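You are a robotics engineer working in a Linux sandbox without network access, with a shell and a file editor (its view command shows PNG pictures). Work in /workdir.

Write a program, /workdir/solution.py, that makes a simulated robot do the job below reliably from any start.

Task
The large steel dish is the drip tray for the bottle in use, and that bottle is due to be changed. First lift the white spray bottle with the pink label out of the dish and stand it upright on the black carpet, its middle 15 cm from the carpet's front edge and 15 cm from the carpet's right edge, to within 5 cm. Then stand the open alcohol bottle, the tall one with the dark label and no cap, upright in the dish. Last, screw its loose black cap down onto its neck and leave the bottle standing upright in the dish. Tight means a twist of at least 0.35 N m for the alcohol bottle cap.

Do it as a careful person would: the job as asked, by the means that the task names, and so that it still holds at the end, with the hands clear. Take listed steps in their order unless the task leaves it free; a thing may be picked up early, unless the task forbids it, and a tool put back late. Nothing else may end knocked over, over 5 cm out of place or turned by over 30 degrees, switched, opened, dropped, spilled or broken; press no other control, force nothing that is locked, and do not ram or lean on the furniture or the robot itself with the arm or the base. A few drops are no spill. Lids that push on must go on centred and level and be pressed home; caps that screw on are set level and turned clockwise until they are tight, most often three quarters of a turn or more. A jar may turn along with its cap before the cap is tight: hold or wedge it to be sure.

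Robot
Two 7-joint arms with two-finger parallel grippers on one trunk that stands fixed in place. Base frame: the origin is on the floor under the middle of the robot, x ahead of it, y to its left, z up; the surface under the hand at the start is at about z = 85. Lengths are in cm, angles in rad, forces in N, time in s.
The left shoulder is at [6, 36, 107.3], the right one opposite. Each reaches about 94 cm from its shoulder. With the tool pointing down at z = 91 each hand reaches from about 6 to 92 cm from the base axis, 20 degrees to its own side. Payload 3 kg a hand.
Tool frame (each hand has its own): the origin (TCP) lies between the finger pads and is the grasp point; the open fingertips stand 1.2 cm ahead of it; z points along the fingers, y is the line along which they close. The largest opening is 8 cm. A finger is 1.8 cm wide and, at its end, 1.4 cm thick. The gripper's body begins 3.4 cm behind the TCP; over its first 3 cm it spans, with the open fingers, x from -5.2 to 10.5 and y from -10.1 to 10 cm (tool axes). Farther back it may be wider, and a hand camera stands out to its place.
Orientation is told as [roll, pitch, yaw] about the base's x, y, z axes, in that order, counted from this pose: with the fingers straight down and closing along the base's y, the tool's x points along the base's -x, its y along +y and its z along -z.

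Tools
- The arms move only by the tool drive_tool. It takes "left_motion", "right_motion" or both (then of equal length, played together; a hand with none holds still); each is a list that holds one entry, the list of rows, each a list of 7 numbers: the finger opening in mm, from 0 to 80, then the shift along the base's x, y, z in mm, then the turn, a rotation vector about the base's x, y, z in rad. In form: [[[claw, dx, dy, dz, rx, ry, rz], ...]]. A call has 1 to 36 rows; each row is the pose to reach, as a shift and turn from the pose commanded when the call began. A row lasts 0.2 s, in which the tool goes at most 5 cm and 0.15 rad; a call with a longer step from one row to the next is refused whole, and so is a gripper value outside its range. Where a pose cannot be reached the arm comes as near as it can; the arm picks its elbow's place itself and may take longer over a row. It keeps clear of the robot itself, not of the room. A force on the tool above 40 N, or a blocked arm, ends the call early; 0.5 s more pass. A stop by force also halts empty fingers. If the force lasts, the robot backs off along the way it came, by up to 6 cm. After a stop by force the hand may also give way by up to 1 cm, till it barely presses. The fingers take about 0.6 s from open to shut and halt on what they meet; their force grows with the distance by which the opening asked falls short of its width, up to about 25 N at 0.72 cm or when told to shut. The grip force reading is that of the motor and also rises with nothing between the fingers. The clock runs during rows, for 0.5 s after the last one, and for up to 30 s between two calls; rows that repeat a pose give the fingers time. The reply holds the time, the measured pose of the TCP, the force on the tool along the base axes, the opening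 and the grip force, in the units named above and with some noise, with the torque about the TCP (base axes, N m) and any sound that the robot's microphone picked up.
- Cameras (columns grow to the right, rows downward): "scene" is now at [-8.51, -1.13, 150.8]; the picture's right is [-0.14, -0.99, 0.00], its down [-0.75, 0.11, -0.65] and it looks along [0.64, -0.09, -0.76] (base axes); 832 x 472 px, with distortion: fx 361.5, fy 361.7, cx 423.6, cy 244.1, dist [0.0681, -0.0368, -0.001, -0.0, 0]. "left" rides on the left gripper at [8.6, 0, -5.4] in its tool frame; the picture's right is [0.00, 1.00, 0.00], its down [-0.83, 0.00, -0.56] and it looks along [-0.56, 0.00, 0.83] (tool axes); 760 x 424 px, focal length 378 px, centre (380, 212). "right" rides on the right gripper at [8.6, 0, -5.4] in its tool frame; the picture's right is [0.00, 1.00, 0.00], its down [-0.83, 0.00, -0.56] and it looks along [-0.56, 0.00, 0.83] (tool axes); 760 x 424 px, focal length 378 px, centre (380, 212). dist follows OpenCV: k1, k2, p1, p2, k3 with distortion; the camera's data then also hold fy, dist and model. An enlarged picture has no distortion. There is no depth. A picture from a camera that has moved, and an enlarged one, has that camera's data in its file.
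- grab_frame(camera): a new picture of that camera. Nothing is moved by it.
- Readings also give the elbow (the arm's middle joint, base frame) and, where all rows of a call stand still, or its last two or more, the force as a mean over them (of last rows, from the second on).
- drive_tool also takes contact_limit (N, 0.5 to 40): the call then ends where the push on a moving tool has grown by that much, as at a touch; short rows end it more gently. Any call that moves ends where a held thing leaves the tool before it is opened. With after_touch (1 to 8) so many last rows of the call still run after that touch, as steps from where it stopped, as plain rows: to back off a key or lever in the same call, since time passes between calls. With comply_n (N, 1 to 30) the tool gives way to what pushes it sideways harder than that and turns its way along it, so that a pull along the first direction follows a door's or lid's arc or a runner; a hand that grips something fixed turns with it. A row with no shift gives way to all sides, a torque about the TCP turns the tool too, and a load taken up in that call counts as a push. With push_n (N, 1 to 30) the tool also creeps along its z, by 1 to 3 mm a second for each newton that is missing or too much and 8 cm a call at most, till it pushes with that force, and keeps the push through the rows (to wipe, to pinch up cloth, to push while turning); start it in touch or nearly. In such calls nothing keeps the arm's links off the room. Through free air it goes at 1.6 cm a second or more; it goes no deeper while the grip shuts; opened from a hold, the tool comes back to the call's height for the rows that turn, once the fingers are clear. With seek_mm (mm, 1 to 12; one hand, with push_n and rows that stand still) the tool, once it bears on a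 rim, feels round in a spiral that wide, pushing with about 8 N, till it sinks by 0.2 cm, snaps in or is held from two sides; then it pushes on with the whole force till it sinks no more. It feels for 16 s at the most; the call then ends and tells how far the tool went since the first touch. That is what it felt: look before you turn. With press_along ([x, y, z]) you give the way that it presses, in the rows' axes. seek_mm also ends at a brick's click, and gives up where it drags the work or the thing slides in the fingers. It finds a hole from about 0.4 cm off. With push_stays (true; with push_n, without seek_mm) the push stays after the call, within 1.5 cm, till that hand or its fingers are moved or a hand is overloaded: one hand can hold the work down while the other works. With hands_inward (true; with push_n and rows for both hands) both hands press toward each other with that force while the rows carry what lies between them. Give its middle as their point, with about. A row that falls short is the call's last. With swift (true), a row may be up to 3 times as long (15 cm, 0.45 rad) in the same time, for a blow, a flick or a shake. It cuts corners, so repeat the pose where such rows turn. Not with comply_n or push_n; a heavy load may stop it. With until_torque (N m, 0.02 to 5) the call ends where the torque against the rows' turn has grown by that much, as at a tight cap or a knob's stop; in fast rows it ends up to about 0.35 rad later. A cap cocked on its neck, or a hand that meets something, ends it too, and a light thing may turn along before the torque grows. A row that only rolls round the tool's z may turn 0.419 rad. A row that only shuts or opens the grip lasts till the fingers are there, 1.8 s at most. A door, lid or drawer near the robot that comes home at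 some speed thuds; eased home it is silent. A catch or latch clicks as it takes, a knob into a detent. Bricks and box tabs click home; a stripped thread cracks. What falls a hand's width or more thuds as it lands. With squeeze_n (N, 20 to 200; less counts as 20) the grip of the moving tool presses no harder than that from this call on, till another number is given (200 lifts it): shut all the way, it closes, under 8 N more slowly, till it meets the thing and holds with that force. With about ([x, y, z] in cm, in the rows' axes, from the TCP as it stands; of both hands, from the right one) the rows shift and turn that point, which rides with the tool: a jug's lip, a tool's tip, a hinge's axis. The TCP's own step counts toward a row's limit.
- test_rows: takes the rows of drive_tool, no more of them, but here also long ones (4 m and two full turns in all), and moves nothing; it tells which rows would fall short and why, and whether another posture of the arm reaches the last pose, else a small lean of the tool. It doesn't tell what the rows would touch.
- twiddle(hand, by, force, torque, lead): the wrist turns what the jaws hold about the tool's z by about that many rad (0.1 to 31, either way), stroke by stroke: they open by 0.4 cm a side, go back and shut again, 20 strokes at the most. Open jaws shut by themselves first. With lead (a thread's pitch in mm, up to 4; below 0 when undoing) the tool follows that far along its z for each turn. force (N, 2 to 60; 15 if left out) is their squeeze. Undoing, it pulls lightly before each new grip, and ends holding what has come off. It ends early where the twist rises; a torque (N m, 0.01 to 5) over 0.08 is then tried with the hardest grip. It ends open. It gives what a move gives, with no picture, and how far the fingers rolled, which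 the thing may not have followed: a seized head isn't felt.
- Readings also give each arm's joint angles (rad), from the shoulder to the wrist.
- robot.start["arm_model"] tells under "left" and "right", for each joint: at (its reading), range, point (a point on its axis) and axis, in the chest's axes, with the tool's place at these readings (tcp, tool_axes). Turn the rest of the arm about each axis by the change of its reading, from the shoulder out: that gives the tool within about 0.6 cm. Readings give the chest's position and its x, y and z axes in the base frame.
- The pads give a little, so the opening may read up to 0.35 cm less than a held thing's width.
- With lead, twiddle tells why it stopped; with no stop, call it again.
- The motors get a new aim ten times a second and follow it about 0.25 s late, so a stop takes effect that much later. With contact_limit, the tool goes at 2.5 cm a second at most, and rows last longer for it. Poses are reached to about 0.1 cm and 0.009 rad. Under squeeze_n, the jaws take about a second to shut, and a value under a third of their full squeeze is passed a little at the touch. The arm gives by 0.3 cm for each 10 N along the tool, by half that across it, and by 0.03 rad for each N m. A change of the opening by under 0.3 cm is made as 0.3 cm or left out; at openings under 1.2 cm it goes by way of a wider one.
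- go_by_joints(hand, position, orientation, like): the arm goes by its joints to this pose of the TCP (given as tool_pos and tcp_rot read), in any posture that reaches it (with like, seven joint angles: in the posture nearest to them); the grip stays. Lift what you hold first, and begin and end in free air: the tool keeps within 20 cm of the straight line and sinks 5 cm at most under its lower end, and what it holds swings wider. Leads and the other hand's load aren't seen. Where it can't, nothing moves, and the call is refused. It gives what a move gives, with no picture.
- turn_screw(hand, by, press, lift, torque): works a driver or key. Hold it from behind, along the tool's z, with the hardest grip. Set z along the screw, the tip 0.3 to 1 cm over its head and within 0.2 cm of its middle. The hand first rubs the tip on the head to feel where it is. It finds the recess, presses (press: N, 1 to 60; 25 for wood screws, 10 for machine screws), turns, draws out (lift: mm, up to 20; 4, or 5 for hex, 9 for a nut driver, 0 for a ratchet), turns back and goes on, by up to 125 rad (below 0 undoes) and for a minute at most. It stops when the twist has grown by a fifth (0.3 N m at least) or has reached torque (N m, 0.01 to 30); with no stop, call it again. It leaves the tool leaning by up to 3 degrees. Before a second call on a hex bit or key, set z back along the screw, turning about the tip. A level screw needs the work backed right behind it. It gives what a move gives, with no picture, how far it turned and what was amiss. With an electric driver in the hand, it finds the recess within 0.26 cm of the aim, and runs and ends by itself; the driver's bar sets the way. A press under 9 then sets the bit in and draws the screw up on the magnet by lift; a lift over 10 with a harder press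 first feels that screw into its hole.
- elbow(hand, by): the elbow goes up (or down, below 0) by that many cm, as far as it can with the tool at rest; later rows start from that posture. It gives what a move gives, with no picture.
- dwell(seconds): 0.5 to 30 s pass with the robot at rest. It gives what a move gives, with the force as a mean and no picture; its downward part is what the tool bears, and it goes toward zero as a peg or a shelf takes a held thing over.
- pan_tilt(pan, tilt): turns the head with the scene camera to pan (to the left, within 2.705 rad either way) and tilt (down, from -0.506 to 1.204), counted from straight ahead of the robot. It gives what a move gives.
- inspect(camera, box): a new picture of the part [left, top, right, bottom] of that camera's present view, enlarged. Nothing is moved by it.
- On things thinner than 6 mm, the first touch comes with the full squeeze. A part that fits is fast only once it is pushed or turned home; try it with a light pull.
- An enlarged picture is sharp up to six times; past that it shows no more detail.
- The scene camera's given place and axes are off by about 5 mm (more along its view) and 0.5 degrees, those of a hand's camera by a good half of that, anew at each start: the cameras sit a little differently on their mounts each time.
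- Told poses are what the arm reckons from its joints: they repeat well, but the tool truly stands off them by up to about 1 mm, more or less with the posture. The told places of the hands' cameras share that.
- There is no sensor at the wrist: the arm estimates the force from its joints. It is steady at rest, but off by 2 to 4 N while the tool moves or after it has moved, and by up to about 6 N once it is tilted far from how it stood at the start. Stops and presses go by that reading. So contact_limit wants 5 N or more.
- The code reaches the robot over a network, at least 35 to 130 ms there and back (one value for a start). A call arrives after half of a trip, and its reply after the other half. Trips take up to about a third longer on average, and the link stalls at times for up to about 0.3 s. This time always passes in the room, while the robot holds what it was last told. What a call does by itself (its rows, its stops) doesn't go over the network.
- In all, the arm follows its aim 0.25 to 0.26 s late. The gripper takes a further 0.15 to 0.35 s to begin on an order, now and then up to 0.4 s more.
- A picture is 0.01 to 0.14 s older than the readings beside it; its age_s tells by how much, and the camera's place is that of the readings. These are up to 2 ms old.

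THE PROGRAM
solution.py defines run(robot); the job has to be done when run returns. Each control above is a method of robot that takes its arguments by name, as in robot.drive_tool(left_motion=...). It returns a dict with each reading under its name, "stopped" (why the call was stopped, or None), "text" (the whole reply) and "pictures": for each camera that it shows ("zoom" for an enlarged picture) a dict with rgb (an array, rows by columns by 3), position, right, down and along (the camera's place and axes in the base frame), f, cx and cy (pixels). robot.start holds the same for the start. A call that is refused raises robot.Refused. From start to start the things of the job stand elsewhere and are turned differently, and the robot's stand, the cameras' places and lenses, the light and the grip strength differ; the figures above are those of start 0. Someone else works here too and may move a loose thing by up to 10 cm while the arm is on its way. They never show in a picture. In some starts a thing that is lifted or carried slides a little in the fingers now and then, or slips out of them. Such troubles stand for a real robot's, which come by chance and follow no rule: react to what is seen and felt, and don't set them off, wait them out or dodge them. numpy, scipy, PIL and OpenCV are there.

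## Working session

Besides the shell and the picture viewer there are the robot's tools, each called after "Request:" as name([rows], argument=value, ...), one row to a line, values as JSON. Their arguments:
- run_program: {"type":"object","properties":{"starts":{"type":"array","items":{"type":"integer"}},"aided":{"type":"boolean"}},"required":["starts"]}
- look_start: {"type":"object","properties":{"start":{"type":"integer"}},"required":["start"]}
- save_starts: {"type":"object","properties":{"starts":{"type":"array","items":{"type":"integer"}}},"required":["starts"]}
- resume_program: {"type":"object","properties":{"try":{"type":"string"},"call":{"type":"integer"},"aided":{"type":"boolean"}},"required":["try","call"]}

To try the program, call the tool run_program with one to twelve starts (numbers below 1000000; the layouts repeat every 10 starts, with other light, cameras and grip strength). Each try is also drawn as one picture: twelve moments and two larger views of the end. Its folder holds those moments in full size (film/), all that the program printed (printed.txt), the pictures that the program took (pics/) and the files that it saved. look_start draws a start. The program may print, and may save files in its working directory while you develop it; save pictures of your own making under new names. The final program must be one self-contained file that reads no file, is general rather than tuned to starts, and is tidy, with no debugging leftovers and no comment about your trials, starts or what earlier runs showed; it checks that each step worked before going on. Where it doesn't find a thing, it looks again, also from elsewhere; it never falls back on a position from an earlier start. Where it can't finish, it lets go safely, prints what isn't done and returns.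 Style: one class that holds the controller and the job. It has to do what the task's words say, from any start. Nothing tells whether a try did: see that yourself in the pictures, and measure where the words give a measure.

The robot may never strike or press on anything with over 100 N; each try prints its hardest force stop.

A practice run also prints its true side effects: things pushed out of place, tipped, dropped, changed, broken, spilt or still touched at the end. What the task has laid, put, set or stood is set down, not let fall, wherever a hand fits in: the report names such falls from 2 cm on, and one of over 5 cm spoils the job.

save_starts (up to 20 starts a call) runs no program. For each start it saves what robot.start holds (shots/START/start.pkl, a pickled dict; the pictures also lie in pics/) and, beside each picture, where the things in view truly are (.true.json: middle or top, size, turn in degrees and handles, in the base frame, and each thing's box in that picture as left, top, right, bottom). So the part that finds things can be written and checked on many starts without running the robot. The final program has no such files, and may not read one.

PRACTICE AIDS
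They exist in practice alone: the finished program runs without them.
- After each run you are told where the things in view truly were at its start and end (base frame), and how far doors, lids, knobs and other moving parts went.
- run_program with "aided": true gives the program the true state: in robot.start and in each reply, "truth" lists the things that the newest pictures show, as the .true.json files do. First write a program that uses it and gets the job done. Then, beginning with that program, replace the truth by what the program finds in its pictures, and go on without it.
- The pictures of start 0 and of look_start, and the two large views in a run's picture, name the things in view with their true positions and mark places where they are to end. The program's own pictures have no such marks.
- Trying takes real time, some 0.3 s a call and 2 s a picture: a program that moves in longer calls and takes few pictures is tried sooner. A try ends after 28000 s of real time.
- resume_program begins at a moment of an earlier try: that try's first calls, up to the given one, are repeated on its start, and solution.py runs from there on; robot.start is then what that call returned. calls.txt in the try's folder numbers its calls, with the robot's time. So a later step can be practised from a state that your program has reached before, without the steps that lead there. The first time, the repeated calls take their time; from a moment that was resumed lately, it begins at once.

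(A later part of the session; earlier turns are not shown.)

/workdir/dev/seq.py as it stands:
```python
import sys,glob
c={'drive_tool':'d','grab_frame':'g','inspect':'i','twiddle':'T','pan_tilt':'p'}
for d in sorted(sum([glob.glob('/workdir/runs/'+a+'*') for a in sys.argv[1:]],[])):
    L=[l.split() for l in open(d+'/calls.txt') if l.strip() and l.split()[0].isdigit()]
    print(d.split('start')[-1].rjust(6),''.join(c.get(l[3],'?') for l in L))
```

Request:
run_program(starts=[4310,4311,4312,4313,4314,4315,4316,4317,4318,4319])

```text
start 4310: the program ran to its end; ended at 282 s after 162 calls; force stops 0; side effects: none; picture: runs/040_start4310/film.png
truly, at the start (base frame, cm): glue activator bottle middle [35.2, -20.0, 95.6], turned -90.0 degrees; black bench carpet top [64.0, 5.0, 85.6], turned -90.0 degrees; alcohol bottle middle [33.6, 2.9, 94.2], turned 76.0 degrees; parts dish top [35.2, -20.0, 86.4], turned -90.0 degrees; activator spray button middle [35.2, -20.0, 105.9], slid to -0.0 (shut 0.0, open 0.4); steel parts dish middle [35.2, -20.0, 87.1], turned -90.0 degrees; alcohol bottle cap middle [35.0, 15.0, 85.8], turned -90.0 degrees
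truly, at the end (base frame, cm): glue activator bottle middle [62.7, -1.8, 94.8], turned -118.0 degrees; black bench carpet top [64.0, 5.0, 85.6], turned -90.0 degrees; alcohol bottle middle [35.2, -20.1, 95.6], turned 126.0 degrees; parts dish top [35.2, -20.0, 86.4], turned -90.0 degrees; alcohol bottle cap middle [35.2, -20.1, 104.3], turned 13.0 degrees; steel parts dish middle [35.2, -20.0, 87.1], turned -90.0 degrees; activator spray button middle [62.7, -1.8, 105.1], slid to -0.0 (shut 0.0, open 0.4); cored solder wire middle [77.7, -34.9, 85.1], turned -87.0 degrees; soldering iron middle [83.5, -37.8, 88.9], turned -90.0 degrees
truly, parts that move: activator spray button slides from 0 (shut) to 4 (open) mm: -0 at the start, -0 to -0 on the way, -0 at the end; multimeter dial turns from 0 (shut) to 180 (open) degrees: 0 at the start, 0 to 0 on the way, 0 at the end
Done.

start 4311: the program ran to its end; ended at 278 s after 158 calls; force stops 0; side effects: none; picture: runs/040_start4311/film.png
truly, at the start (base frame, cm): glue activator bottle middle [35.2, -25.0, 95.6], turned -90.0 degrees; black bench carpet top [64.0, 0.0, 85.6], turned -90.0 degrees; alcohol bottle middle [35.1, -12.8, 94.2], turned 58.0 degrees; parts dish top [35.2, -25.0, 86.4], turned -90.0 degrees; activator spray button middle [35.2, -25.0, 105.9], slid to -0.0 (shut 0.0, open 0.4); alcohol bottle cap middle [35.0, 10.0, 85.8], turned -90.0 degrees; steel parts dish middle [35.2, -25.0, 87.1], turned -90.0 degrees
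truly, at the end (base frame, cm): glue activator bottle middle [63.0, -6.7, 94.8], turned -118.0 degrees; black bench carpet top [64.0, 0.0, 85.6], turned -90.0 degrees; alcohol bottle middle [35.1, -24.7, 95.6], turned 20.0 degrees; parts dish top [35.2, -25.0, 86.4], turned -90.0 degrees; alcohol bottle cap middle [35.1, -24.7, 104.3], turned 5.0 degrees; activator spray button middle [63.0, -6.7, 105.1], slid to -0.0 (shut 0.0, open 0.4); steel parts dish middle [35.2, -25.0, 87.1], turned -90.0 degrees; cored solder wire middle [77.6, -39.9, 85.1], turned -87.0 degrees; soldering iron middle [83.5, -42.8, 88.9], turned -90.0 degrees
truly, parts that move: activator spray button slides from 0 (shut) to 4 (open) mm: -0 at the start, -0 to -0 on the way, -0 at the end; multimeter dial turns from 0 (shut) to 180 (open) degrees: 0 at the start, 0 to 0 on the way, 0 at the end
Done.

start 4312: the program ran to its end; ended at 326 s after 192 calls; force stops 0; side effects: none; picture: runs/040_start4312/film.png
truly, at the start (base frame, cm): glue activator bottle middle [40.2, -20.0, 95.6], turned -90.0 degrees; black bench carpet top [69.0, 5.0, 85.6], turned -90.0 degrees; alcohol bottle middle [41.8, -1.4, 94.2], turned -106.0 degrees; parts dish top [40.2, -20.0, 86.4], turned -90.0 degrees; activator spray button middle [40.2, -20.0, 105.9], slid to -0.0 (shut 0.0, open 0.4); alcohol bottle cap middle [40.0, 15.0, 85.8], turned -90.0 degrees; cored solder wire middle [82.6, -34.9, 85.1], turned -87.0 degrees; soldering iron middle [88.5, -37.8, 88.9], turned -90.0 degrees; steel parts dish middle [40.2, -20.0, 87.1], turned -90.0 degrees
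truly, at the end (base frame, cm): glue activator bottle middle [67.6, -1.5, 94.8], turned -115.0 degrees; black bench carpet top [69.0, 5.0, 85.6], turned -90.0 degrees; alcohol bottle middle [39.9, -20.0, 95.6], turned -67.0 degrees; parts dish top [40.2, -20.0, 86.4], turned -90.0 degrees; alcohol bottle cap middle [39.9, -20.0, 104.3], turned 18.0 degrees; steel parts dish middle [40.2, -20.0, 87.1], turned -90.0 degrees; activator spray button middle [67.6, -1.5, 105.1], slid to -0.0 (shut 0.0, open 0.4)
truly, parts that move: activator spray button slides from 0 (shut) to 4 (open) mm: -0 at the start, -0 to -0 on the way, -0 at the end; multimeter dial turns from 0 (shut) to 180 (open) degrees: 0 at the start, 0 to 0 on the way, 0 at the end
Done.

start 4313: the program ran to its end; ended at 277 s after 167 calls; force stops 0; side effects: none; picture: runs/040_start4313/film.png
truly, at the start (base frame, cm): glue activator bottle middle [35.2, -20.0, 95.6], turned -90.0 degrees; black bench carpet top [64.0, 5.0, 85.6], turned -90.0 degrees; alcohol bottle middle [34.2, 1.3, 94.2], turned -150.0 degrees; parts dish top [35.2, -20.0, 86.4], turned -90.0 degrees; activator spray button middle [35.2, -20.0, 105.9], slid to -0.0 (shut 0.0, open 0.4); steel parts dish middle [35.2, -20.0, 87.1], turned -90.0 degrees
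truly, at the end (base frame, cm): glue activator bottle middle [63.0, -1.6, 94.8], turned -118.0 degrees; black bench carpet top [64.0, 5.0, 85.6], turned -90.0 degrees; alcohol bottle middle [35.1, -20.2, 95.6], turned -158.0 degrees; parts dish top [35.2, -20.0, 86.4], turned -90.0 degrees; alcohol bottle cap middle [35.1, -20.2, 104.3], turned 4.0 degrees; steel parts dish middle [35.2, -20.0, 87.1], turned -90.0 degrees; activator spray button middle [63.0, -1.6, 105.1], slid to -0.0 (shut 0.0, open 0.4); cored solder wire middle [77.7, -34.9, 85.1], turned -87.0 degrees; soldering iron middle [83.5, -37.8, 88.9], turned -90.0 degrees
truly, parts that move: activator spray button slides from 0 (shut) to 4 (open) mm: -0 at the start, -0 to -0 on the way, -0 at the end; multimeter dial turns from 0 (shut) to 180 (open) degrees: 0 at the start, 0 to 0 on the way, 0 at the end
Done.

start 4314: the program ran to its end; ended at 318 s after 171 calls; force stops 0; side effects: none; picture: runs/040_start4314/film.png
truly, at the start (base frame, cm): glue activator bottle middle [40.2, -20.0, 95.6], turned -90.0 degrees; black bench carpet top [69.0, 5.0, 85.6], turned -90.0 degrees; alcohol bottle middle [42.3, 9.0, 94.2], turned 73.0 degrees; parts dish top [40.2, -20.0, 86.4], turned -90.0 degrees; activator spray button middle [40.2, -20.0, 105.9], slid to -0.0 (shut 0.0, open 0.4); grey jack lead middle [83.5, 45.5, 89.4]; cored solder wire middle [82.6, -34.9, 85.1], turned -87.0 degrees; soldering iron middle [88.5, -37.8, 88.9], turned -90.0 degrees; thin ground lead middle [82.0, 50.1, 88.4]; steel parts dish middle [40.2, -20.0, 87.1], turned -90.0 degrees; braided pickup lead middle [82.3, 53.0, 88.9]; wired control plate middle [89.6, 50.3, 94.1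], turned -84.0 degrees; alcohol bottle cap middle [40.0, 15.0, 85.8], turned -90.0 degrees; soldering iron cradle middle [88.5, -39.8, 87.3], turned -90.0 degrees; electric guitar middle [72.6, 82.2, 88.3], turned -90.0 degrees; short shielded lead middle [84.7, 56.0, 89.0]
truly, at the end (base frame, cm): glue activator bottle middle [67.2, -1.6, 94.8], turned -118.0 degrees; black bench carpet top [69.0, 5.0, 85.6], turned -90.0 degrees; alcohol bottle middle [39.7, -20.3, 95.6], turned 121.0 degrees; parts dish top [40.2, -20.0, 86.4], turned -90.0 degrees; alcohol bottle cap middle [39.7, -20.3, 104.3], turned -14.0 degrees; steel parts dish middle [40.2, -20.0, 87.1], turned -90.0 degrees; activator spray button middle [67.2, -1.6, 105.1], slid to -0.0 (shut 0.0, open 0.4)
truly, parts that move: activator spray button slides from 0 (shut) to 4 (open) mm: -0 at the start, -0 to -0 on the way, -0 at the end; multimeter dial turns from 0 (shut) to 180 (open) degrees: 0 at the start, 0 to 0 on the way, 0 at the end
Done.

start 4315: the program ran to its end; ended at 272 s after 159 calls; force stops 0; side effects: none; picture: runs/040_start4315/film.png
truly, at the start (base frame, cm): glue activator bottle middle [45.2, -20.0, 95.6], turned -90.0 degrees; black bench carpet top [74.0, 5.0, 85.6], turned -90.0 degrees; alcohol bottle middle [45.8, -7.5, 94.2], turned 170.0 degrees; parts dish top [45.2, -20.0, 86.4], turned -90.0 degrees; activator spray button middle [45.2, -20.0, 105.9], slid to -0.0 (shut 0.0, open 0.4); alcohol bottle cap middle [45.0, 15.0, 85.8], turned -90.0 degrees; steel parts dish middle [45.2, -20.0, 87.1], turned -90.0 degrees
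truly, at the end (base frame, cm): glue activator bottle middle [73.3, -1.4, 94.8], turned -118.0 degrees; black bench carpet top [74.0, 5.0, 85.6], turned -90.0 degrees; alcohol bottle middle [45.0, -20.0, 95.6], turned -158.0 degrees; parts dish top [45.2, -20.0, 86.4], turned -90.0 degrees; alcohol bottle cap middle [45.0, -20.0, 104.3], turned 1.0 degrees; steel parts dish middle [45.2, -20.0, 87.1], turned -90.0 degrees; activator spray button middle [73.3, -1.4, 105.1], slid to -0.0 (shut 0.0, open 0.4)
truly, parts that move: activator spray button slides from 0 (shut) to 4 (open) mm: -0 at the start, -0 to -0 on the way, -0 at the end; multimeter dial turns from 0 (shut) to 180 (open) degrees: 0 at the start, 0 to 0 on the way, 0 at the end
Done.

start 4316: the program ran to its end; ended at 304 s after 172 calls; force stops 0; side effects: none; picture: runs/040_start4316/film.png
truly, at the start (base frame, cm): glue activator bottle middle [40.2, -25.0, 95.6], turned -90.0 degrees; black bench carpet top [69.0, 0.0, 85.6], turned -90.0 degrees; alcohol bottle middle [39.6, -4.7, 94.2], turned 60.0 degrees; parts dish top [40.2, -25.0, 86.4], turned -90.0 degrees; activator spray button middle [40.2, -25.0, 105.9], slid to -0.0 (shut 0.0, open 0.4); steel parts dish middle [40.2, -25.0, 87.1], turned -90.0 degrees; alcohol bottle cap middle [40.0, 10.0, 85.8], turned -90.0 degrees
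truly, at the end (base frame, cm): glue activator bottle middle [67.8, -6.8, 94.8], turned -118.0 degrees; black bench carpet top [69.0, 0.0, 85.6], turned -90.0 degrees; alcohol bottle middle [40.0, -25.1, 95.6], turned 17.0 degrees; parts dish top [40.2, -25.0, 86.4], turned -90.0 degrees; alcohol bottle cap middle [40.0, -25.1, 104.3], turned 5.0 degrees; steel parts dish middle [40.2, -25.0, 87.1], turned -90.0 degrees; activator spray button middle [67.8, -6.8, 105.1], slid to -0.0 (shut 0.0, open 0.4)
truly, parts that move: activator spray button slides from 0 (shut) to 4 (open) mm: -0 at the start, -0 to -0 on the way, -0 at the end; multimeter dial turns from 0 (shut) to 180 (open) degrees: 0 at the start, 0 to 0 on the way, 0 at the end
Done.

start 4317: the program ran to its end; ended at 296 s after 165 calls; force stops 0; side effects: none; picture: runs/040_start4317/film.png
truly, at the start (base frame, cm): glue activator bottle middle [40.2, -20.0, 95.6], turned -90.0 degrees; black bench carpet top [69.0, 5.0, 85.6], turned -90.0 degrees; alcohol bottle middle [40.1, 8.9, 94.2], turned -16.0 degrees; parts dish top [40.2, -20.0, 86.4], turned -90.0 degrees; activator spray button middle [40.2, -20.0, 105.9], slid to -0.0 (shut 0.0, open 0.4); steel parts dish middle [40.2, -20.0, 87.1], turned -90.0 degrees; alcohol bottle cap middle [40.0, 15.0, 85.8], turned -90.0 degrees
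truly, at the end (base frame, cm): glue activator bottle middle [67.2, -1.2, 94.8], turned -116.0 degrees; black bench carpet top [69.0, 5.0, 85.6], turned -90.0 degrees; alcohol bottle middle [40.1, -19.9, 95.6], turned 23.0 degrees; parts dish top [40.2, -20.0, 86.4], turned -90.0 degrees; alcohol bottle cap middle [40.1, -19.9, 104.3], turned -9.0 degrees; steel parts dish middle [40.2, -20.0, 87.1], turned -90.0 degrees; activator spray button middle [67.2, -1.2, 105.1], slid to -0.0 (shut 0.0, open 0.4)
truly, parts that move: activator spray button slides from 0 (shut) to 4 (open) mm: -0 at the start, -0 to -0 on the way, -0 at the end; multimeter dial turns from 0 (shut) to 180 (open) degrees: 0 at the start, 0 to 0 on the way, 0 at the end
Done.

start 4318: the program ran to its end; ended at 348 s after 214 calls; force stops 0; side effects: none; picture: runs/040_start4318/film.png
truly, at the start (base frame, cm): glue activator bottle middle [45.2, -20.0, 95.6], turned -90.0 degrees; black bench carpet top [74.0, 5.0, 85.6], turned -90.0 degrees; alcohol bottle middle [46.3, -1.9, 94.2], turned 148.0 degrees; parts dish top [45.2, -20.0, 86.4], turned -90.0 degrees; activator spray button middle [45.2, -20.0, 105.9], slid to -0.0 (shut 0.0, open 0.4); alcohol bottle cap middle [45.0, 15.0, 85.8], turned -90.0 degrees; steel parts dish middle [45.2, -20.0, 87.1], turned -90.0 degrees
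truly, at the end (base frame, cm): glue activator bottle middle [72.4, -1.4, 94.8], turned -135.0 degrees; black bench carpet top [74.0, 5.0, 85.6], turned -90.0 degrees; alcohol bottle middle [45.2, -20.0, 95.6], turned 107.0 degrees; parts dish top [45.2, -20.0, 86.4], turned -90.0 degrees; alcohol bottle cap middle [45.2, -20.0, 104.3], turned 3.0 degrees; steel parts dish middle [45.2, -20.0, 87.1], turned -90.0 degrees; activator spray button middle [72.4, -1.4, 105.1], slid to -0.0 (shut 0.0, open 0.4)
truly, parts that move: activator spray button slides from 0 (shut) to 4 (open) mm: -0 at the start, -0 to -0 on the way, -0 at the end; multimeter dial turns from 0 (shut) to 180 (open) degrees: 0 at the start, 0 to 0 on the way, 0 at the end
Done.

start 4319: the program ran to its end; ended at 283 s after 164 calls; force stops 0; side effects: none; picture: runs/040_start4319/film.png
truly, at the start (base frame, cm): glue activator bottle middle [45.2, -20.0, 95.6], turned -90.0 degrees; black bench carpet top [74.0, 5.0, 85.6], turned -90.0 degrees; alcohol bottle middle [43.8, -0.4, 94.2], turned 69.0 degrees; parts dish top [45.2, -20.0, 86.4], turned -90.0 degrees; activator spray button middle [45.2, -20.0, 105.9], slid to -0.0 (shut 0.0, open 0.4); alcohol bottle cap middle [45.0, 15.0, 85.8], turned -90.0 degrees; steel parts dish middle [45.2, -20.0, 87.1], turned -90.0 degrees; cored solder wire middle [87.6, -34.9, 85.1], turned -87.0 degrees
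truly, at the end (base frame, cm): glue activator bottle middle [71.9, -1.4, 94.8], turned -118.0 degrees; black bench carpet top [74.0, 5.0, 85.6], turned -90.0 degrees; alcohol bottle middle [45.1, -19.8, 95.6], turned 26.0 degrees; parts dish top [45.2, -20.0, 86.4], turned -90.0 degrees; alcohol bottle cap middle [45.1, -19.8, 104.3], turned 2.0 degrees; steel parts dish middle [45.2, -20.0, 87.1], turned -90.0 degrees; activator spray button middle [71.9, -1.4, 105.1], slid to -0.0 (shut 0.0, open 0.4)
truly, parts that move: activator spray button slides from 0 (shut) to 4 (open) mm: -0 at the start, -0 to -0 on the way, -0 at the end; multimeter dial turns from 0 (shut) to 180 (open) degrees: 0 at the start, 0 to 0 on the way, 0 at the end
Done.
```

```bash
cd /workdir; python dev/seq.py 040_; md5sum solution.py runs/040_start4319/solution.py
```

```text
  4310 pddggggigigiiidiidgdgiddiidididididididididididdddddgiiiddiidgdgddididididididididiididddddidgigidgdgddddgdgdgidgdgdggdddgdgdgddddTdddddddddddddddddddddddidddiiii
  4311 pddggggigigiiidiidgdgiddiidididididididididididdddddgiiiddiidgdgddidididididiididddddidgigidgdgddddgdgdgidgdgdggdddgdgdgdddTddddddddddddddddddddddddddidddiiii
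  4312 pddggggigigiiidiidgdgiddiididididididididididididdddddgiiiddiidgdgddididididddddidgidgdgddidididididididididiididddddidgigidgdgddddgdgdgidgdgdggdddgdgdgddddTdddddddddddddddddddddddddddidddiiii
  4313 pddggggigigiiidiidgdgiddiidididididididididididididdddddgiiiddiidgdgddididididididididiididddddidgigidgdgddddgdgdgidgdgdggdddgdgdgddddTddddddddddddddddddddddddidddiiii
  4314 pddggggigigiiidiidgdgiddiidididididididididididdddddgiiiddigidgiiddgdgddididididididididididiididddddidgigidgdgddddgdgdgidgdgdggdddgdgdgdddTdddddddddddddddddddddddidddiiii
  4315 pddggggigigiiidiidgdgiddiidididididididididididididdddddgiiiddiidgdgddidididididiididddddidgigidgdgddddgdgdgidgdgdggdddgdgdgddddTddddddddddddddddddddddidddiiii
  4316 pddggggigigiiidiidgdgiddiidididididididididididididdddddgiiiddiidgdgddidididididididididiididddddidgigidgdgddddgdgdgidgdgdggdddgdgdgddddTdddddddddddddddddddddddddddidddiiii
  4317 pddggggigigiiidiidgdgiddiidididididididididididdddddgiiiddiidgdgddididididididididididiididddddidgigidgdgddddgdgdgidgdgdggdddgdgdgddddTddddddddddddddddddddddidddiiii
  4318 pddggggigigiiidiidgdgiddiididididididididididididdddddgidgdgddiidididididididdddddgiiiddiidgdgddididididididididiididddddidgigidgdgddddgdgdgidgdgdggdddgddddddddiidgdgdggdddgdgdgdddTdddddddddddddddddddddddddidddiiii
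  4319 pddggggigigiiidiidgdgiddiidididididididididididdddddgiiiddiidgdgddididididididididiididddddidgigidgdgddddgdgdgidgdgdggdddgdgdgddddTdddddddddddddddddddddddddidddiiii
15e43cad084b88f7620deb62118e2253  solution.py
15e43cad084b88f7620deb62118e2253  runs/040_start4319/solution.py
```

```bash
cd /workdir; python - <<'EOF'
from PIL import Image, ImageDraw
import glob,os
def sheet(files,out,cols=4,w=380):
    ims=[Image.open(f).convert('RGB') for f in files]
    h=int(w*424/760)
    S=Image.new('RGB',(cols*w,((len(ims)+cols-1)//cols)*h))
    for k,(f,i) in enumerate(zip(files,ims)):
        i=i.resize((w,h)); ImageDraw.Draw(i).text((3,3),f.split('/')[1][9:]+' '+os.path.basename(f),fill='yellow'); S.paste(i,((k%cols)*w,(k//cols)*h))
    S.save(out)
def pics(s): return sorted(glob.glob(f'runs/040_start{s}/pics/*.png'))
a=pics(4312); i=[k for k,f in enumerate(a) if f.endswith('right.png')][6]
b=pics(4318); j=[k for k,f in enumerate(b) if f.endswith('right.png')][4]
sheet(a[i+1:i+5]+[b[j-12],b[j-8],b[j-4],b[j-2]]+[b[-15],b[-14],b[-3],b[-2]],'dev/sheet_040.png')
EOF
```

```text
(no output)
```

View /workdir/dev/sheet_040.png

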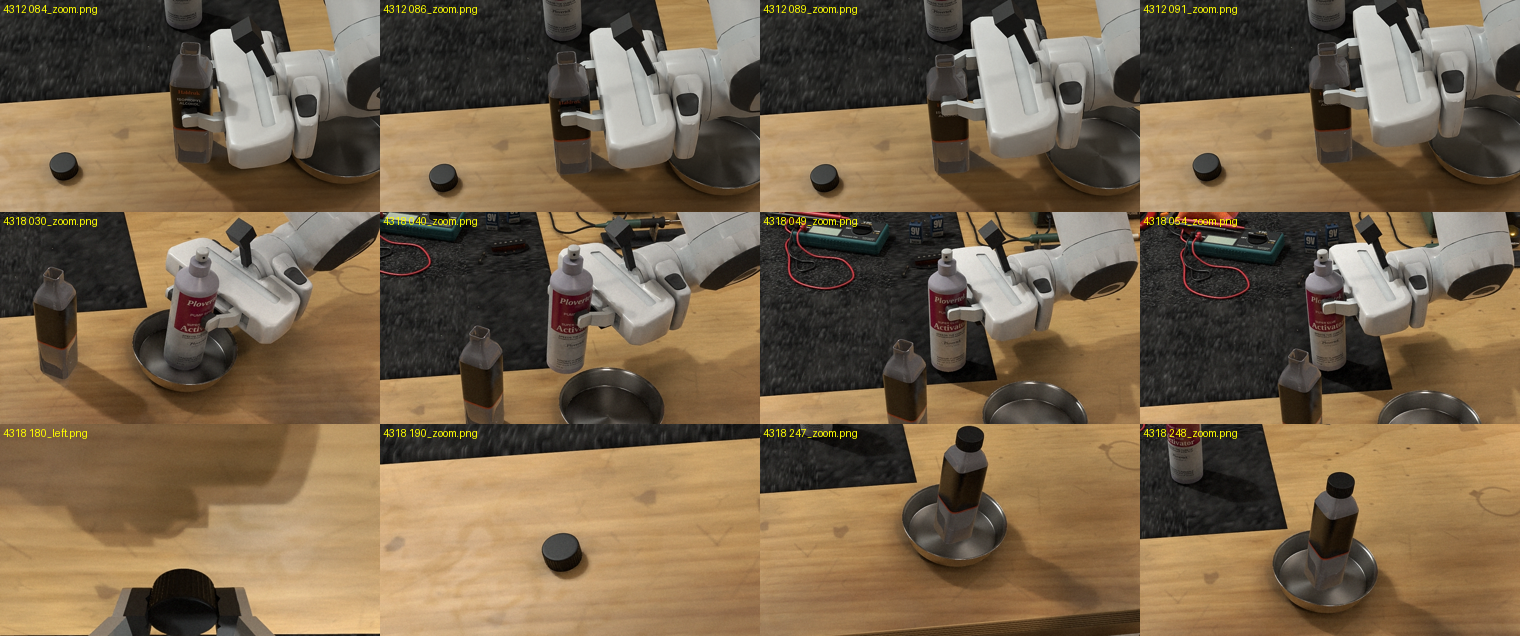

